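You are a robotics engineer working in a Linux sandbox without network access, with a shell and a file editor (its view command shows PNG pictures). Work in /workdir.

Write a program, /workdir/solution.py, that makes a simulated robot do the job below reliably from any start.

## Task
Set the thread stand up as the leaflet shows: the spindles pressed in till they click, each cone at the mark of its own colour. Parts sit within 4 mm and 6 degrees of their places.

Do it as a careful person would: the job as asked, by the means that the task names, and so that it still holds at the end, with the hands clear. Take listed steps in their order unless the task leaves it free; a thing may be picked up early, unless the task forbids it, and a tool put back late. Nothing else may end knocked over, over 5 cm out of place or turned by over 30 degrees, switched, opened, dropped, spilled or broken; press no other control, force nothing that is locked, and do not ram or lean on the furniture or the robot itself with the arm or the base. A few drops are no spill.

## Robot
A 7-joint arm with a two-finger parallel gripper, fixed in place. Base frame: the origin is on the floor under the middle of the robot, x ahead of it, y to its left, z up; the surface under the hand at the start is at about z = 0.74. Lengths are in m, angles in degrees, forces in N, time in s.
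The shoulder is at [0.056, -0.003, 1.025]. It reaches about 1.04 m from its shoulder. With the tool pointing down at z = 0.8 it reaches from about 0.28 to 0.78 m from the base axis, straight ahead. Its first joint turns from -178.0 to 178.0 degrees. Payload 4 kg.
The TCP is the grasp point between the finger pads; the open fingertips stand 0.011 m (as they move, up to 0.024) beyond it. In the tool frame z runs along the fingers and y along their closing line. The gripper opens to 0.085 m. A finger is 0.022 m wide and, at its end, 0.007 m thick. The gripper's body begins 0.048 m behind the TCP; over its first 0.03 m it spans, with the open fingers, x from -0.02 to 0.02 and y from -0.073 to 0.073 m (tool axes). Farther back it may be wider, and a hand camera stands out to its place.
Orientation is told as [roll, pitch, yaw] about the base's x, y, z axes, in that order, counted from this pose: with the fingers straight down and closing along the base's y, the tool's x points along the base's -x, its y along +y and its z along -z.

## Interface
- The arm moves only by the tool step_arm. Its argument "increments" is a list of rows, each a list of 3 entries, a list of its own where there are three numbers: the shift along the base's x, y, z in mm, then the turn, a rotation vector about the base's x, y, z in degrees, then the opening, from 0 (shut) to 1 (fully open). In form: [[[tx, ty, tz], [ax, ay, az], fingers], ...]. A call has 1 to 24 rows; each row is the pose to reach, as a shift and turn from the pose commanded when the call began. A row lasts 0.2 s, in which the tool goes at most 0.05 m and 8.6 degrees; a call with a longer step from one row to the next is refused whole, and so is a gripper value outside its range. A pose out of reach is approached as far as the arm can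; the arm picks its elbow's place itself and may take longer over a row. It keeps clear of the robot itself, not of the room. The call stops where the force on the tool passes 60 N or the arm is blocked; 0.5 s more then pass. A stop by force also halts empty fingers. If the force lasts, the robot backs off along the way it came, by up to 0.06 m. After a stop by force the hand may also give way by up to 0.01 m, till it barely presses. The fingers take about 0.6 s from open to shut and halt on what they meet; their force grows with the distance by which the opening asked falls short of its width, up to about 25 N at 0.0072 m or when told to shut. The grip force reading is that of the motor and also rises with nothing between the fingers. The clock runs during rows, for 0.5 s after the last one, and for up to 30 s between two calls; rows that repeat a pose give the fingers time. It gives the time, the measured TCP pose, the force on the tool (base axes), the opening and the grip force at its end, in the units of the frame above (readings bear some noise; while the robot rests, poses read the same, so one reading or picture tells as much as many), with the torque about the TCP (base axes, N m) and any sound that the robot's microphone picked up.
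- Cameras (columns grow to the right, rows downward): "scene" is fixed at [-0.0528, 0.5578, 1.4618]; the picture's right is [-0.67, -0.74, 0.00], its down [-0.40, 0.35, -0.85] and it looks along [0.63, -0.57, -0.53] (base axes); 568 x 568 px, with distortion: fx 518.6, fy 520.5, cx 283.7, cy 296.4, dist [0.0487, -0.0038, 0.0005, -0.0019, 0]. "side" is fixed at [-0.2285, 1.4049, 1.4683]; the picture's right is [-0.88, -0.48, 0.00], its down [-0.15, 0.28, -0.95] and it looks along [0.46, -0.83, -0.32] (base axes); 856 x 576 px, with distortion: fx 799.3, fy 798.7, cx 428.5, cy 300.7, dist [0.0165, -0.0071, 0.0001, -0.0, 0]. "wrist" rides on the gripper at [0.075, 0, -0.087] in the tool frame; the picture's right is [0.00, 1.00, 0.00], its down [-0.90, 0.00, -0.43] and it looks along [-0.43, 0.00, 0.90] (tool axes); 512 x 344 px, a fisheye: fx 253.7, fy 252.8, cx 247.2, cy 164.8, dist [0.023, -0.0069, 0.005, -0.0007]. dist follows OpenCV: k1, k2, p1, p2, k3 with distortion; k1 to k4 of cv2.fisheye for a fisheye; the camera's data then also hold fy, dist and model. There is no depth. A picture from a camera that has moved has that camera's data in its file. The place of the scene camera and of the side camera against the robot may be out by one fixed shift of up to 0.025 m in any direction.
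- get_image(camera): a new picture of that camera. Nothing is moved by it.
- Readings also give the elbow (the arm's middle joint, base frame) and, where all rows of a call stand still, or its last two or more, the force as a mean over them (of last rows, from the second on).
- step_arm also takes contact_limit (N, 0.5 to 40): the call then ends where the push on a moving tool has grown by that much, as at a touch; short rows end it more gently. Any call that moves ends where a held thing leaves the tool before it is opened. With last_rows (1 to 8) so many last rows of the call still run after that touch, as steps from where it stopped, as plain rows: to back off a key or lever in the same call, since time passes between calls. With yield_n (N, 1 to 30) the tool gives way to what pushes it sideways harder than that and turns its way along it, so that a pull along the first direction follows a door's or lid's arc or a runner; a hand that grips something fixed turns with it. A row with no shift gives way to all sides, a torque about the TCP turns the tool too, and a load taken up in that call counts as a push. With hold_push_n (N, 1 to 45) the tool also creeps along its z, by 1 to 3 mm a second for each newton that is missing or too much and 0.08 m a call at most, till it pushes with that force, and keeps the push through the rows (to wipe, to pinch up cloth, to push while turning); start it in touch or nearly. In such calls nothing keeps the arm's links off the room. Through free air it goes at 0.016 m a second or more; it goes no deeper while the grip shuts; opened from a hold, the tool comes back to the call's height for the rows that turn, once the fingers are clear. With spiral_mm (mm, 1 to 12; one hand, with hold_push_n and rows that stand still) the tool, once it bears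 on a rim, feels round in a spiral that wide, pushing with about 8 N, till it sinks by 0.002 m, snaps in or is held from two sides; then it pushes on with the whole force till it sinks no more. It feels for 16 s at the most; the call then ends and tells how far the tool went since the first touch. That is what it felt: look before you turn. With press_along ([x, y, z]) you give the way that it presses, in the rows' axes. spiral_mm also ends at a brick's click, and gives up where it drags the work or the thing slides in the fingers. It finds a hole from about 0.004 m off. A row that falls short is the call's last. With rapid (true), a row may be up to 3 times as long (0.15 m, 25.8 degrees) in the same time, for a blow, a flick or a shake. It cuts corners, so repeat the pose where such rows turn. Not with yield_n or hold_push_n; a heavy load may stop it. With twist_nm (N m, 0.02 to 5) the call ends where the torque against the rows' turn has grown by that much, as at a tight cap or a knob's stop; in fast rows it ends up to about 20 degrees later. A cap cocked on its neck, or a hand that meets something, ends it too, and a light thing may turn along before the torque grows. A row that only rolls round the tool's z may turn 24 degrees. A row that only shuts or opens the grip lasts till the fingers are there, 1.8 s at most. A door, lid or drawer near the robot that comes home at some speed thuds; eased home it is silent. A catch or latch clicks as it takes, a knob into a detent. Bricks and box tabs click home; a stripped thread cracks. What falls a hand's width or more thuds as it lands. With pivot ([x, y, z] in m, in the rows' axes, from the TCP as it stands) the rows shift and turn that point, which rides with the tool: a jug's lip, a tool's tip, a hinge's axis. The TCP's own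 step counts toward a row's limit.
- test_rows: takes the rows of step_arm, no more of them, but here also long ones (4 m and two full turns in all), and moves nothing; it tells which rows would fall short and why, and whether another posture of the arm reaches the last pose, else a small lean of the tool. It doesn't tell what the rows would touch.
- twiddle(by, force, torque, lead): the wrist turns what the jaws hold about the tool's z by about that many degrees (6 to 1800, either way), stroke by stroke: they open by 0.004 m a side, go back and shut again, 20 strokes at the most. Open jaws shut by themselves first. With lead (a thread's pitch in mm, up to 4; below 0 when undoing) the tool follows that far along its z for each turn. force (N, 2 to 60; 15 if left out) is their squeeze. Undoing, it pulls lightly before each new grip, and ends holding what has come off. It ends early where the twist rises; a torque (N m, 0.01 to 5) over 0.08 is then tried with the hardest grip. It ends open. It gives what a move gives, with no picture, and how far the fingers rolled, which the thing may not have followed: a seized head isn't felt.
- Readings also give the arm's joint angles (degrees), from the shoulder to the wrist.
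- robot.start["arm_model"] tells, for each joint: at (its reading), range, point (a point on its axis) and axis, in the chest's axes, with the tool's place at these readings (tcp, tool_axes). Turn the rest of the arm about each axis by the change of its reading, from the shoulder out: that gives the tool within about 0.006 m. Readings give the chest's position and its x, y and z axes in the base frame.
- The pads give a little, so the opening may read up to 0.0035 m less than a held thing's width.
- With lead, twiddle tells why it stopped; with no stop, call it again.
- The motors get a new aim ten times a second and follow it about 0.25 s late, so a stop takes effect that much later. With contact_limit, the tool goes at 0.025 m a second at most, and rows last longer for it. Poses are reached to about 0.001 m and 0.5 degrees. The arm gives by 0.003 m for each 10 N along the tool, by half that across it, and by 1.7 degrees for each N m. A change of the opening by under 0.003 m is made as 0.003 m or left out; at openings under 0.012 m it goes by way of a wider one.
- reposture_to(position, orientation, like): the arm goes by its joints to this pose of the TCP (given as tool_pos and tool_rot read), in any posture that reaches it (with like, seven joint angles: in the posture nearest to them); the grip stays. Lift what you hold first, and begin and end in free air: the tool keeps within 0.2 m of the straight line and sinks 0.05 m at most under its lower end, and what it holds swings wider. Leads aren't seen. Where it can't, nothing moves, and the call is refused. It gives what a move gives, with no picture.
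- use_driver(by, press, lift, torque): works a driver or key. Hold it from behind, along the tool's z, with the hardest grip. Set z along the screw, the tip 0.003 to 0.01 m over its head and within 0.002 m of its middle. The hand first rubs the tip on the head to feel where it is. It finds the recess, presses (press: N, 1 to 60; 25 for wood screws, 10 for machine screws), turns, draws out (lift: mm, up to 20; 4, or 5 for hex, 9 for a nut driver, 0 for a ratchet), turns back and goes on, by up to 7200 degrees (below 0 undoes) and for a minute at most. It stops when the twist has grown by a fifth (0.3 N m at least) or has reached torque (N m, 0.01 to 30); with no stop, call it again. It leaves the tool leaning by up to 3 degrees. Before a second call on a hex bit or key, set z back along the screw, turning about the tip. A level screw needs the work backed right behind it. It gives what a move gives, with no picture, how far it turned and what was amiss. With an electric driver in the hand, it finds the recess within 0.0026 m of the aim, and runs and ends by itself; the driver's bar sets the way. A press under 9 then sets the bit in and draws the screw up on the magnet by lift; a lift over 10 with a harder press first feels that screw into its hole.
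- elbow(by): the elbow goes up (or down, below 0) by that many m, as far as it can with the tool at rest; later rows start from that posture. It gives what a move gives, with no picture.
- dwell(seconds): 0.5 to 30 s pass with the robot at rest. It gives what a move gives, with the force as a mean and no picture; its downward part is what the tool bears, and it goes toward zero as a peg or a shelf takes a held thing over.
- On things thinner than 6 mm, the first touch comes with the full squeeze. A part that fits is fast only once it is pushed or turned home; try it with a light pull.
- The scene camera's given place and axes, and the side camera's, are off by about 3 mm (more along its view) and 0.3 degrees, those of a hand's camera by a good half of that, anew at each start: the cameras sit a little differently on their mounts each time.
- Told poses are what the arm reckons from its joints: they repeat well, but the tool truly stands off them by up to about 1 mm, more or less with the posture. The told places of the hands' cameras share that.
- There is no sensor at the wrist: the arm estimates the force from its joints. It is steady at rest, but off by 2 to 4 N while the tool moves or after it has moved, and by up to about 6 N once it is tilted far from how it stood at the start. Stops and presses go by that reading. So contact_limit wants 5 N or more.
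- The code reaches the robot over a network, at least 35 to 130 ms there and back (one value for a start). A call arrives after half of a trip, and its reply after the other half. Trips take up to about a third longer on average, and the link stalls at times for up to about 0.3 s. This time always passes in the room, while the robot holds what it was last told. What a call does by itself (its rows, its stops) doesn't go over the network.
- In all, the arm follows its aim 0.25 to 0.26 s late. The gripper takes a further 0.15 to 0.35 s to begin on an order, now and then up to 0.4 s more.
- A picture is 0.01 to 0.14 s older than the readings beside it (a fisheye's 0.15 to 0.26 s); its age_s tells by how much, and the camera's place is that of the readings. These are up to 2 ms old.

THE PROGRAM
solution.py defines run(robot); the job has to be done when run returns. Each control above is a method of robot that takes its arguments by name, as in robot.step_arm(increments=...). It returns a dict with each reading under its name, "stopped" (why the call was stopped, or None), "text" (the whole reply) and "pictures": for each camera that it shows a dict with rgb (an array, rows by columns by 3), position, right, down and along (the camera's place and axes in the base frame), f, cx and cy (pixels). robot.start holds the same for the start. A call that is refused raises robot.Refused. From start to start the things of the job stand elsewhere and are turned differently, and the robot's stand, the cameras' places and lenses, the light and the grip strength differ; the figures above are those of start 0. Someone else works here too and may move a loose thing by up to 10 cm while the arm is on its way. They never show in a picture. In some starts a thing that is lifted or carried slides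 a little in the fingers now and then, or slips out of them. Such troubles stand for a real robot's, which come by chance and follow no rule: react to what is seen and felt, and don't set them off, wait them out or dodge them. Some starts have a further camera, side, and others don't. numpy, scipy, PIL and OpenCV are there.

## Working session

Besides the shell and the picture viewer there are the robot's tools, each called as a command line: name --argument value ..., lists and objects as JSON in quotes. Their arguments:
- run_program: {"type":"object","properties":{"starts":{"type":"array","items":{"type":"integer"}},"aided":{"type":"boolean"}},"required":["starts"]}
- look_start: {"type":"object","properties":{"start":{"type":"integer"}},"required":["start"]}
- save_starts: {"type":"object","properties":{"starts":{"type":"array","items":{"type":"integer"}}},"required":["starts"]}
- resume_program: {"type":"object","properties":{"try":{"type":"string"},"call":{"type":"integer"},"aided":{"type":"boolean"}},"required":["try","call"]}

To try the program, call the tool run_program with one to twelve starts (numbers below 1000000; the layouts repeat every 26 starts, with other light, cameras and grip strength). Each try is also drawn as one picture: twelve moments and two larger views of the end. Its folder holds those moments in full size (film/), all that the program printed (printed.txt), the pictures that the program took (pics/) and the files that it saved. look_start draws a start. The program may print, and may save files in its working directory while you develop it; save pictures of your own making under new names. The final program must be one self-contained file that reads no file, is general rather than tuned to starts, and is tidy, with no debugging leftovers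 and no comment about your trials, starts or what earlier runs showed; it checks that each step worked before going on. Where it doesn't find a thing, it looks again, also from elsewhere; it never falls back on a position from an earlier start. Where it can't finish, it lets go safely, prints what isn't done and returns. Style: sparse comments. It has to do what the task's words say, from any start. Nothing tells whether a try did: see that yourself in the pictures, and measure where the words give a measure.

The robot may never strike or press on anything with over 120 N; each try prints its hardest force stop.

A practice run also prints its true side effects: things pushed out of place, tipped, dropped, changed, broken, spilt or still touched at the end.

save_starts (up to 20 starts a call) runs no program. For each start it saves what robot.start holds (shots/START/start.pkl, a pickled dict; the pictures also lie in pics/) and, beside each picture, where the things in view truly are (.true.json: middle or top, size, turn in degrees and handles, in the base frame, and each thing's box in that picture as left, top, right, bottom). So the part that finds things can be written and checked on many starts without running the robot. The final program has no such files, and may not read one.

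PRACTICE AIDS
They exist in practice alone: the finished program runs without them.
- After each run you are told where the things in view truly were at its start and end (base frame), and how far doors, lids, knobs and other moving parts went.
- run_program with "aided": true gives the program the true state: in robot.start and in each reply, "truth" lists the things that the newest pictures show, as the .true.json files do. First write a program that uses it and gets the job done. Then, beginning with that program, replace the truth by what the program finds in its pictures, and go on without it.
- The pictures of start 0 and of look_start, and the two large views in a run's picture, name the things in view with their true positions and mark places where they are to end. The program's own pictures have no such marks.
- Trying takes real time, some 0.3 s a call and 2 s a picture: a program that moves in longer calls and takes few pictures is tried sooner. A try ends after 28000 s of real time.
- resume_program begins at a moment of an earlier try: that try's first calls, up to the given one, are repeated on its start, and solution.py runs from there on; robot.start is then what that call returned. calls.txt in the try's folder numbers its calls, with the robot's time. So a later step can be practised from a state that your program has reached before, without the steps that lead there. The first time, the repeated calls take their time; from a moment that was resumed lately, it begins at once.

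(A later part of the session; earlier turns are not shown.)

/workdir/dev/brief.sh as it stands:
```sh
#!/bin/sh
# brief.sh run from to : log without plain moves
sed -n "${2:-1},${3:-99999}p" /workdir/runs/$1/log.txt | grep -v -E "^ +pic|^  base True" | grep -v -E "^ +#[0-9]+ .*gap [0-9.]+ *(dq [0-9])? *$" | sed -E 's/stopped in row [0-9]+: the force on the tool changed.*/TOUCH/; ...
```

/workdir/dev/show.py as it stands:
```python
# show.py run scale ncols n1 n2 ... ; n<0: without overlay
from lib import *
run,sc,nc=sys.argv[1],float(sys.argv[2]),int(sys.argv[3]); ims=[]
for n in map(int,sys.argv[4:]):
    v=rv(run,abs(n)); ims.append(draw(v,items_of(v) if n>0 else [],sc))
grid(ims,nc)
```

View /workdir/v/a.png

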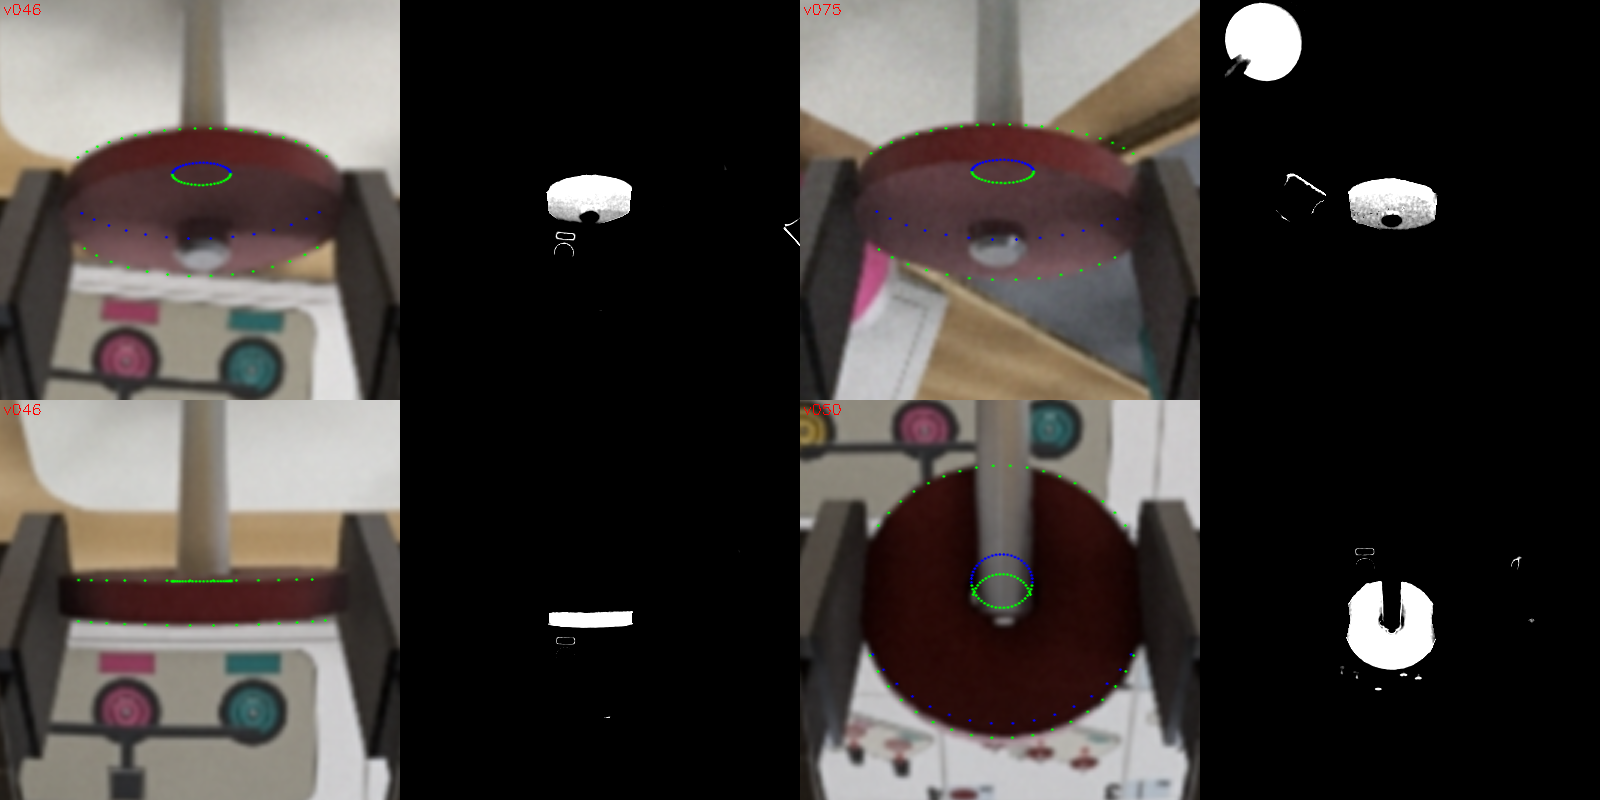

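```bash
cd /workdir && L=runs/009_start15/log.txt; n=$(grep -n "SETBACK the pad slipped" $L | head -1 | cut -d: -f1); dev/brief.sh 009_start15 $((n-24)) $((n+62)) | cut -c1-135; echo; L=runs/009_start0/log.txt; n=$(grep -n "SETBACK the holder" $L | head -1 | cut -d: -f1); dev/brief.sh 009_start0 $((n-12)) $((n+18))| cut -c1-135; echo;  L=runs/009_start1/log.txt; n=$(grep -n "SETBACK the holder" $L | head -1 | cut -d: -f1); dev/brief.sh 009_start1 $((n-12)) $((n+48))| cut -c1-135
```

```text
 track pad proof 0.52 by 0.49,0.59 at 527.8,289.6,760.1 tilt 1.0 ERR -2.2,-1.4,2.1 tt 0 
 #146 t253 step 526.3,285.2,772.9 r -0,-21,70 F -1,0,1 gap 66.0 cl8   
 track pad proof 0.59 by 0.49,0.58,0.69 at 527.6,289.3,760.6 tilt 0.4 ERR -2.4,-1.7,2.6 tt 0 
 #150 t257 step 525.9,284.9,798.2 r -0,-21,70 F -1,2,-1 gap 47.5   stopped in row 3: the held thing left the tool; the commanded pose i
 load True sup 0.25 fm 0.0,0.0,0.0 at 528.3,291.8,762.0 tilt 7.2 ERR -1.7,-0.2,4.0 tt 0 foot 528.1,291.5,759.0
 load True sup 0.26 fm 0.0,0.0,0.0 at 528.0,291.1,763.2 tilt 7.7 ERR -2.0,-0.9,5.2 tt 0 foot 527.8,290.7,760.3
 load False sup 0.02 fm 0.0,0.0,0.0 at 613.9,-49.2,867.8 tilt 0.4 ERR -0.1,100.8,104.8 tt 0 foot 613.9,-49.2,864.8
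!! SETBACK the pad slipped from the fingers call 159
== search pad call 160
 detect pad at 528.4,293.6,757.4 tilt 2.1 ERR -1.6,1.6,-0.6 tt 0
== mount pad ('pad', 1) try 1 t 276.8 call 167
 plan pad lean 20 h 0.003 at 545.8,368.6,758.6 tilt 1.4 ERR -0.2,-2.4,0.6 tt 0
 track pad proof 0.52 by 0.56,0.51 at 543.7,369.2,760.3 tilt 1.1 ERR -2.3,-1.8,2.3 tt 0 
 #174 t295 step 541.0,364.5,773.5 r -0,-21,60 F -2,-0,1 gap 66.5 cl8   
 track pad proof 0.57 by 0.57,0.50,0.64 at 543.6,369.2,760.3 tilt 0.7 ERR -2.4,-1.8,2.3 tt 0 
 load True sup 0.54 fm -0.2,0.6,0.7 at 543.3,370.1,809.7 tilt 0.6 ERR -1.7,-0.9,1.7 tt 0 foot 543.3,370.0,806.7
 load True sup 0.57 fm -0.4,0.8,1.2 at 614.1,-49.5,867.7 tilt 0.1 ERR -1.9,-0.5,1.7 tt 0 foot 614.1,-49.5,864.7
 load True sup 0.51 fm -0.2,0.8,0.9 at 613.2,-49.6,848.8 tilt 0.2 ERR -1.8,-0.6,1.8 tt 0 foot 613.2,-49.6,845.8
 sink from entry 613.5,-49.0,840.0
 #187 t309 step 608.5,-52.7,854.7 r 0,-22,30 F -0,2,1 gap 46.8 cl6  TOUCH
 #188 t310 step 609.3,-52.7,851.0 r -0,-22,30 F -2,-0,5 gap 47.3 cl6   
 load True sup 0.08 fm 0.0,0.0,0.0 at 618.0,-47.7,840.8 tilt 31.7 head 30 ERR 2.0,1.3,2.8 tt 40 foot 616.6,-48.5,838.2
 sink False short 61.6
 load True sup 0.64 fm -0.7,-0.0,-0.4 at 613.4,-48.3,868.3 tilt 0.3 ERR 1.4,0.7,4.3 tt 8 foot 613.4,-48.3,865.3
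 load True sup 0.37 fm 0.0,0.0,0.0 at 611.9,-49.8,849.8 tilt 3.0 ERR -0.1,0.2,5.8 tt 8 foot 612.1,-49.8,846.8
 sink from entry 613.6,-49.1,840.0
 #198 t324 step 601.7,-53.9,836.5 r -0,-50,20 F 2,-1,4 gap 46.8 cl6   
 load True sup 0.64 fm 2.4,0.0,1.6 at 613.4,-49.7,831.4 tilt 0.3 ERR -0.6,0.3,2.4 tt 5 foot 613.4,-49.7,828.4
 #200 t326 step 601.9,-54.2,812.0 r -0,-50,20 F -0,-2,-0 gap 46.8 cl6  TOUCH
 #201 t328 step 601.6,-53.0,791.0 r -0,-50,20 F 0,2,2 gap 46.3 cl6   

 track holder proof 0.35 by 0.32,0.46 at 614.8,-148.9,787.5 tilt 2.6 ERR 0.8,1.1,-0.5 tt 0 
 trueup sup 0.36 at 614.5,-149.6,793.0 tilt 0.1 ERR 0.5,0.4,-0.0 tt 0 top 614.5,-149.7,840.0
 done Seat(kind='holder', slot=1) True clicked False
== mount holder ('holder', 2) try 1 t 383.8 call 239
 plan holder lean 15 h 0.028 at 643.8,387.0,761.6 tilt 0.1 ERR -0.2,2.0,-0.4 tt 0
 track holder proof 0.21 by 0.90,0.00 at 643.5,386.8,762.5 tilt 0.1 ERR 94.5,-3.2,0.5 tt 0 
!! SETBACK the holder is not where it was seen call 245
== search holder call 246
 go failed 643.8,387.0,950.0 room 50
 detect holder at 548.6,390.9,762.7 tilt 0.1 ERR -0.4,0.9,0.7 tt 0
== mount holder ('holder', 2) try 2 t 401.4 call 253
 plan holder lean 15 h 0.028 at 548.6,390.9,762.7 tilt 0.1 ERR -0.4,0.9,0.7 tt 0

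 #213 t343 step 633.7,199.2,783.8 r 0,-15,40 F -2,0,1 gap 48.4 cl8   
 track holder proof 0.86 by 0.88,0.87,0.83 at 635.3,201.0,767.9 tilt 0.2 ERR -0.7,-1.0,-0.1 tt 0 
 load True sup 0.75 fm 0.2,-0.2,0.2 at 636.1,200.2,818.0 tilt 0.4 ERR -0.9,-0.8,-1.0 tt 0 foot 636.0,200.2,795.5
 #218 t349 repo 458.2,138.6,834.7 r 0,-15,40 F -0,1,1 gap 0.0   the held thing left the tool; the commanded pose is now the measured o 
 load False sup 0.75 fm 0.2,-0.2,0.2 at 460.0,139.9,817.9 tilt 0.2 ERR -23.0,-6.1,45.9 tt 18 foot 459.9,139.8,795.4
!! SETBACK the holder slipped from the fingers call 221
== search holder call 222
 detect holder at 483.2,145.4,771.4 tilt 18.5 head -12 ERR 0.2,-0.6,-0.6 tt 18
== mount holder ('holder', 1) try 1 t 361.2 call 229
 plan holder lean 15 h 0.028 at 681.8,320.9,763.4 tilt 0.1 ERR -1.2,-1.1,1.4 tt 0
 track holder proof 0.76 by 0.75,0.78 at 682.3,321.1,762.8 tilt 0.3 ERR -0.7,-0.9,0.8 tt 0 
 #236 t373 step 680.2,318.6,779.2 r -0,-15,50 F 0,0,1 gap 48.0 cl8   
 track holder proof 0.77 by 0.75,0.75,0.82 at 682.4,321.3,762.3 tilt 0.1 ERR -0.6,-0.7,0.3 tt 0 
 load True sup 0.79 fm 0.1,-0.6,0.5 at 682.9,321.3,811.7 tilt 0.1 ERR -0.1,-0.7,-0.3 tt 0 foot 682.9,321.3,789.2
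 load True sup 0.77 fm -0.2,-0.1,0.2 at 612.7,-148.8,887.6 tilt 0.3 ERR -1.3,0.2,-0.4 tt 0 foot 612.8,-148.9,865.1
 load True sup 0.78 fm -0.3,-0.0,0.3 at 612.8,-150.2,868.6 tilt 0.1 ERR -1.2,-0.2,-0.4 tt 0 foot 612.8,-150.3,846.1
 sink from entry 613.0,-150.3,840.0
 #249 t393 step 609.3,-150.8,805.7 r -0,-15,10 F -1,-0,5 gap 28.5 cl6   
 sink True short -0.3
 track holder proof 0.29 by 0.26,0.38 at 612.6,-150.4,788.7 tilt 0.2 ERR -1.4,-0.4,0.7 tt 0 
```

```bash
cd /workdir && for s in 0 1 6 8 9 14 15 20; do echo "-- $s"; awk '/== mount spindle/{k=1} /== mount pad/{k=0} k' runs/009_start$s/log.txt | awk '/sink from/{p=1} /done/{p=0} p' | grep -E "contact_limit|hold_push|press|sink from" | sed -E 's/^ +#[0-9]+ t[0-9]+ step [-0-9.]+,[-0-9.]+,//; s/ r [-0-9,]+ F [-0-9]+,[-0-9]+,/ F/; s/ gap [0-9.]+//; s/\{.contact_limit.: ([0-9]+)\}/cl\1/; s/stopped in row.*/T/; s/\{.hold_push_n.: ([0-9]+), .spiral[^}]*\}/SP\1/; s/\{.hold_push_n.: ([0-9]+)\}/HP\1/; s/\{.heard[^}]*\}/SNAP/; s/\{.the tool went[^}]*\}//; s/sink from.*/@/' | tr -s ' ' | tr '\n' ';' | tr '@' '\n' | cut -c1-230; echo; done; grep -c "REFUSED" runs/009_*/log.txt; grep -h "go failed" runs/009_*/log.txt | sort | uniq -c | sort -rn | head
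```

```text
-- 0
 
;827.2 F3 cl6 SNAP ; 
;828.6 F1 cl6 T;827.2 F12 cl20 SNAP ; 
;829.0 F1 cl6 T;828.6 F11 cl20 ; press;865.2 F2 cl6 T;863.9 F20 HP20 SNAP ;

-- 1
 
;828.7 F3 cl6 T;827.6 F15 cl20 SNAP ; 
;837.4 F2 cl6 T;827.0 F5 cl6 ;825.9 F15 cl20 SNAP ; 
;828.0 F2 cl6 ;826.9 F14 cl20 SNAP ;

-- 6
 
;828.9 F2 cl6 T;828.5 F13 cl20 ; press;864.0 F3 cl6 T;863.0 F20 HP20 SNAP ; 
;839.0 F1 cl6 T;828.4 F3 cl6 T;827.4 F12 cl20 SNAP ; 
;840.4 F1 cl6 T;840.7 F2 cl6 T;828.2 F3 SP10 T;828.2 F8 cl6 ;

-- 8
 
;830.4 F0 cl6 SNAP T; 
;831.3 F6 cl6 ;830.5 F17 cl20 SNAP ; 
;827.9 F1 cl6 SNAP T;

-- 9
 
;830.1 F3 cl6 ;829.0 F14 cl20 SNAP ; 
;841.9 F-0 cl6 T;841.9 F-1 cl6 T;830.0 F1 SP10 T;830.0 F5 cl6 ; 
;837.4 F0 cl6 T;827.4 F1 cl6 T;826.2 F11 cl20 SNAP ;

-- 14
 
;828.0 F-2 cl6 SNAP T; 
;838.7 F-1 cl6 T;828.7 F0 cl6 T;827.6 F12 cl20 SNAP ; 
;830.5 F-0 cl6 T;830.2 F12 cl20 ; press;865.4 F-0 cl6 T;864.0 F22 HP20 SNAP ;

-- 15
 
;829.4 F1 cl6 T;829.2 F13 cl20 ; press;865.0 F0 cl6 T;863.6 F20 HP20 SNAP ; 
;829.1 F1 cl6 T;827.9 F12 cl20 SNAP ; 
;829.2 F3 cl6 T;828.1 F14 cl20 SNAP ;

-- 20
 
;828.7 F-0 cl6 T;828.5 F13 cl20 ; press;864.8 F1 cl6 T;863.4 F19 HP20 SNAP ; 
;842.0 F-1 cl6 T;841.9 F-1 cl6 T;830.8 F-1 SP10 T;830.8 F-2 cl6 T;830.5 F10 cl20 ; press;865.0 F-1 cl6 T;863.7 F19 HP20 SNAP ; 
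;829.7 F-1 cl6 T;828.5 F9 cl20 SNAP ;

runs/009_start0/log.txt:2
runs/009_start1/log.txt:0
runs/009_start14/log.txt:0
runs/009_start15/log.txt:0
runs/009_start20/log.txt:2
runs/009_start6/log.txt:0
runs/009_start8/log.txt:0
runs/009_start9/log.txt:0
      1   go failed 715.2,-451.5,853.0 room 50
      1   go failed 643.8,387.0,950.0 room 50
      1   go failed 514.9,-589.4,950.0 room 50
```

```bash
cd /workdir && for s in 0 9 15 20; do awk '/== mount mast/{k=1} /== mount guide.*try 2/{k=0} k' runs/009_start$s/log.txt | grep -E "trueup sup 0.[3-9]|sink|base|spiral|press" | cut -c1-125 | sed -E 's/ len.*//' | tr -s ' ' | tr '\n' ';'; echo; done; cat runs/009_*/log.txt | grep "^  base" | awk '{print $2, int($6*10)/10}' | sort | uniq -c | tr '\n' ';'; grep -h REFUSED runs/009_*/log.txt | cut -c1-200; cd dev; grep -n -B3 "base False" ../runs/009_start1/log.txt | head -5 | cut -c1-100
```

```text
 base True 614.0,-149.6 -0.03 sup 0.76; base True 613.9,-149.4 -0.00 sup 0.73; sink from entry 673.9,-149.4,787.0; sink True short -0.2; base True 614.3,-149.3 0.03 sup 0.66; trueup sup 0.49 at 674.3,-149.5,884.8 tilt 0.1 yaw 0.1 ERR 0.3,0.5,-0.2 truetilt 0 trueyaw 0.0 top 674.4,-149.7,1009.8; base True 614.1,-149.5 0.14 sup 0.61; trueup sup 0.37 at 674.1,-149.8,885.0 tilt 0.2 yaw 0.3 ERR 0.1,0.2,0.0 truetilt 0 trueyaw 0.0 top 674.0,-150.1,1010.0; base True 614.3,-149.5 0.11 sup 0.60; trueup sup 0.30 at 674.3,-149.6,885.0 tilt 0.0 yaw 0.6 ERR 0.3,0.4,-0.0 truetilt 0 trueyaw 0.0 top 674.2,-149.6,1010.0; sink from entry 674.2,-149.6,1010.0; sink True short 1.4; base True 614.3,-149.3 0.01 sup 0.60;
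 base True 663.9,-99.5 0.15 sup 0.76; base True 664.1,-100.2 0.15 sup 0.63; sink from entry 724.1,-100.0,787.0; sink True short -0.3; base True 664.6,-100.5 0.19 sup 0.71; trueup sup 0.63 at 724.4,-100.4,884.8 tilt 0.1 yaw -0.5 ERR 0.4,-0.4,-0.2 truetilt 0 trueyaw 0.0 top 724.1,-100.3,1009.8; base True 665.2,-100.6 -0.00 sup 0.58; base True 664.4,-100.6 0.05 sup 0.54; sink from entry 723.9,-100.6,1010.0; sink True short 0.7; base False 664.4,-100.6 0.05 sup 0.33;
 base True 612.5,-50.3 0.04 sup 0.73; base True 612.8,-50.1 0.02 sup 0.68; sink from entry 672.8,-50.1,787.0; sink True short 0.7; base True 612.8,-49.7 0.04 sup 0.63; trueup sup 0.55 at 672.8,-49.6,885.2 tilt 0.1 yaw -1.5 ERR -1.2,0.4,0.2 truetilt 0 trueyaw 0.0 top 672.9,-49.4,1010.2; base True 613.9,-50.1 -0.04 sup 0.62; base True 613.4,-49.9 0.02 sup 0.58; sink from entry 673.5,-49.6,1010.0; sink True short 1.6; base False 613.4,-49.9 0.02 sup 0.26;
 base True 615.1,-99.7 0.04 sup 0.76; base True 615.3,-99.7 0.00 sup 0.72; sink from entry 675.3,-99.7,787.0; #404 t652 step 674.6,-100.3,989.8 r 0,-26,-0 F -0,2,6 gap 12.0 {'hold_push_n': 10, 'spiral_mm': 4, 'press_along': [0, 0; sink True short -0.8; base True 615.3,-99.5 0.02 sup 0.65; trueup sup 0.52 at 675.4,-100.0,884.6 tilt 0.2 yaw 0.3 ERR 1.4,-0.0,-0.4 truetilt 0 trueyaw 0.0 top 675.5,-100.5,1009.6; base True 615.5,-99.6 0.08 sup 0.60; base True 615.5,-99.7 0.03 sup 0.59; sink from entry 675.6,-100.7,1010.0; sink True short 1.1; base False 615.5,-99.7 0.03 sup 0.28;
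     20 False 0.2;     31 False 0.3;      3 True 0.3;     14 True 0.4;     46 True 0.5;    121 True 0.6;     81 True 0.7;    145 True 0.8;      REFUSED reposture_to it found no way there; nothing moved
      REFUSED reposture_to it found no way there; nothing moved
      REFUSED reposture_to it found no way there; nothing moved
      REFUSED reposture_to it found no way there; nothing moved
628-    pic v134 #395
629-      #396 t587 repo 668.9,-110.2,1095.3 r 0,-15,0 F -2,-1,-1 gap 44.0    dq 1
630-    pic v135 #397
631:  base False 614.0,-150.7 0.07 sup 0.31 len 344,317
--
```

```bash
cd /workdir/dev && python3 show.py 009_start1 1.5 2 132 133 134 135
```

```text
(no output)
```

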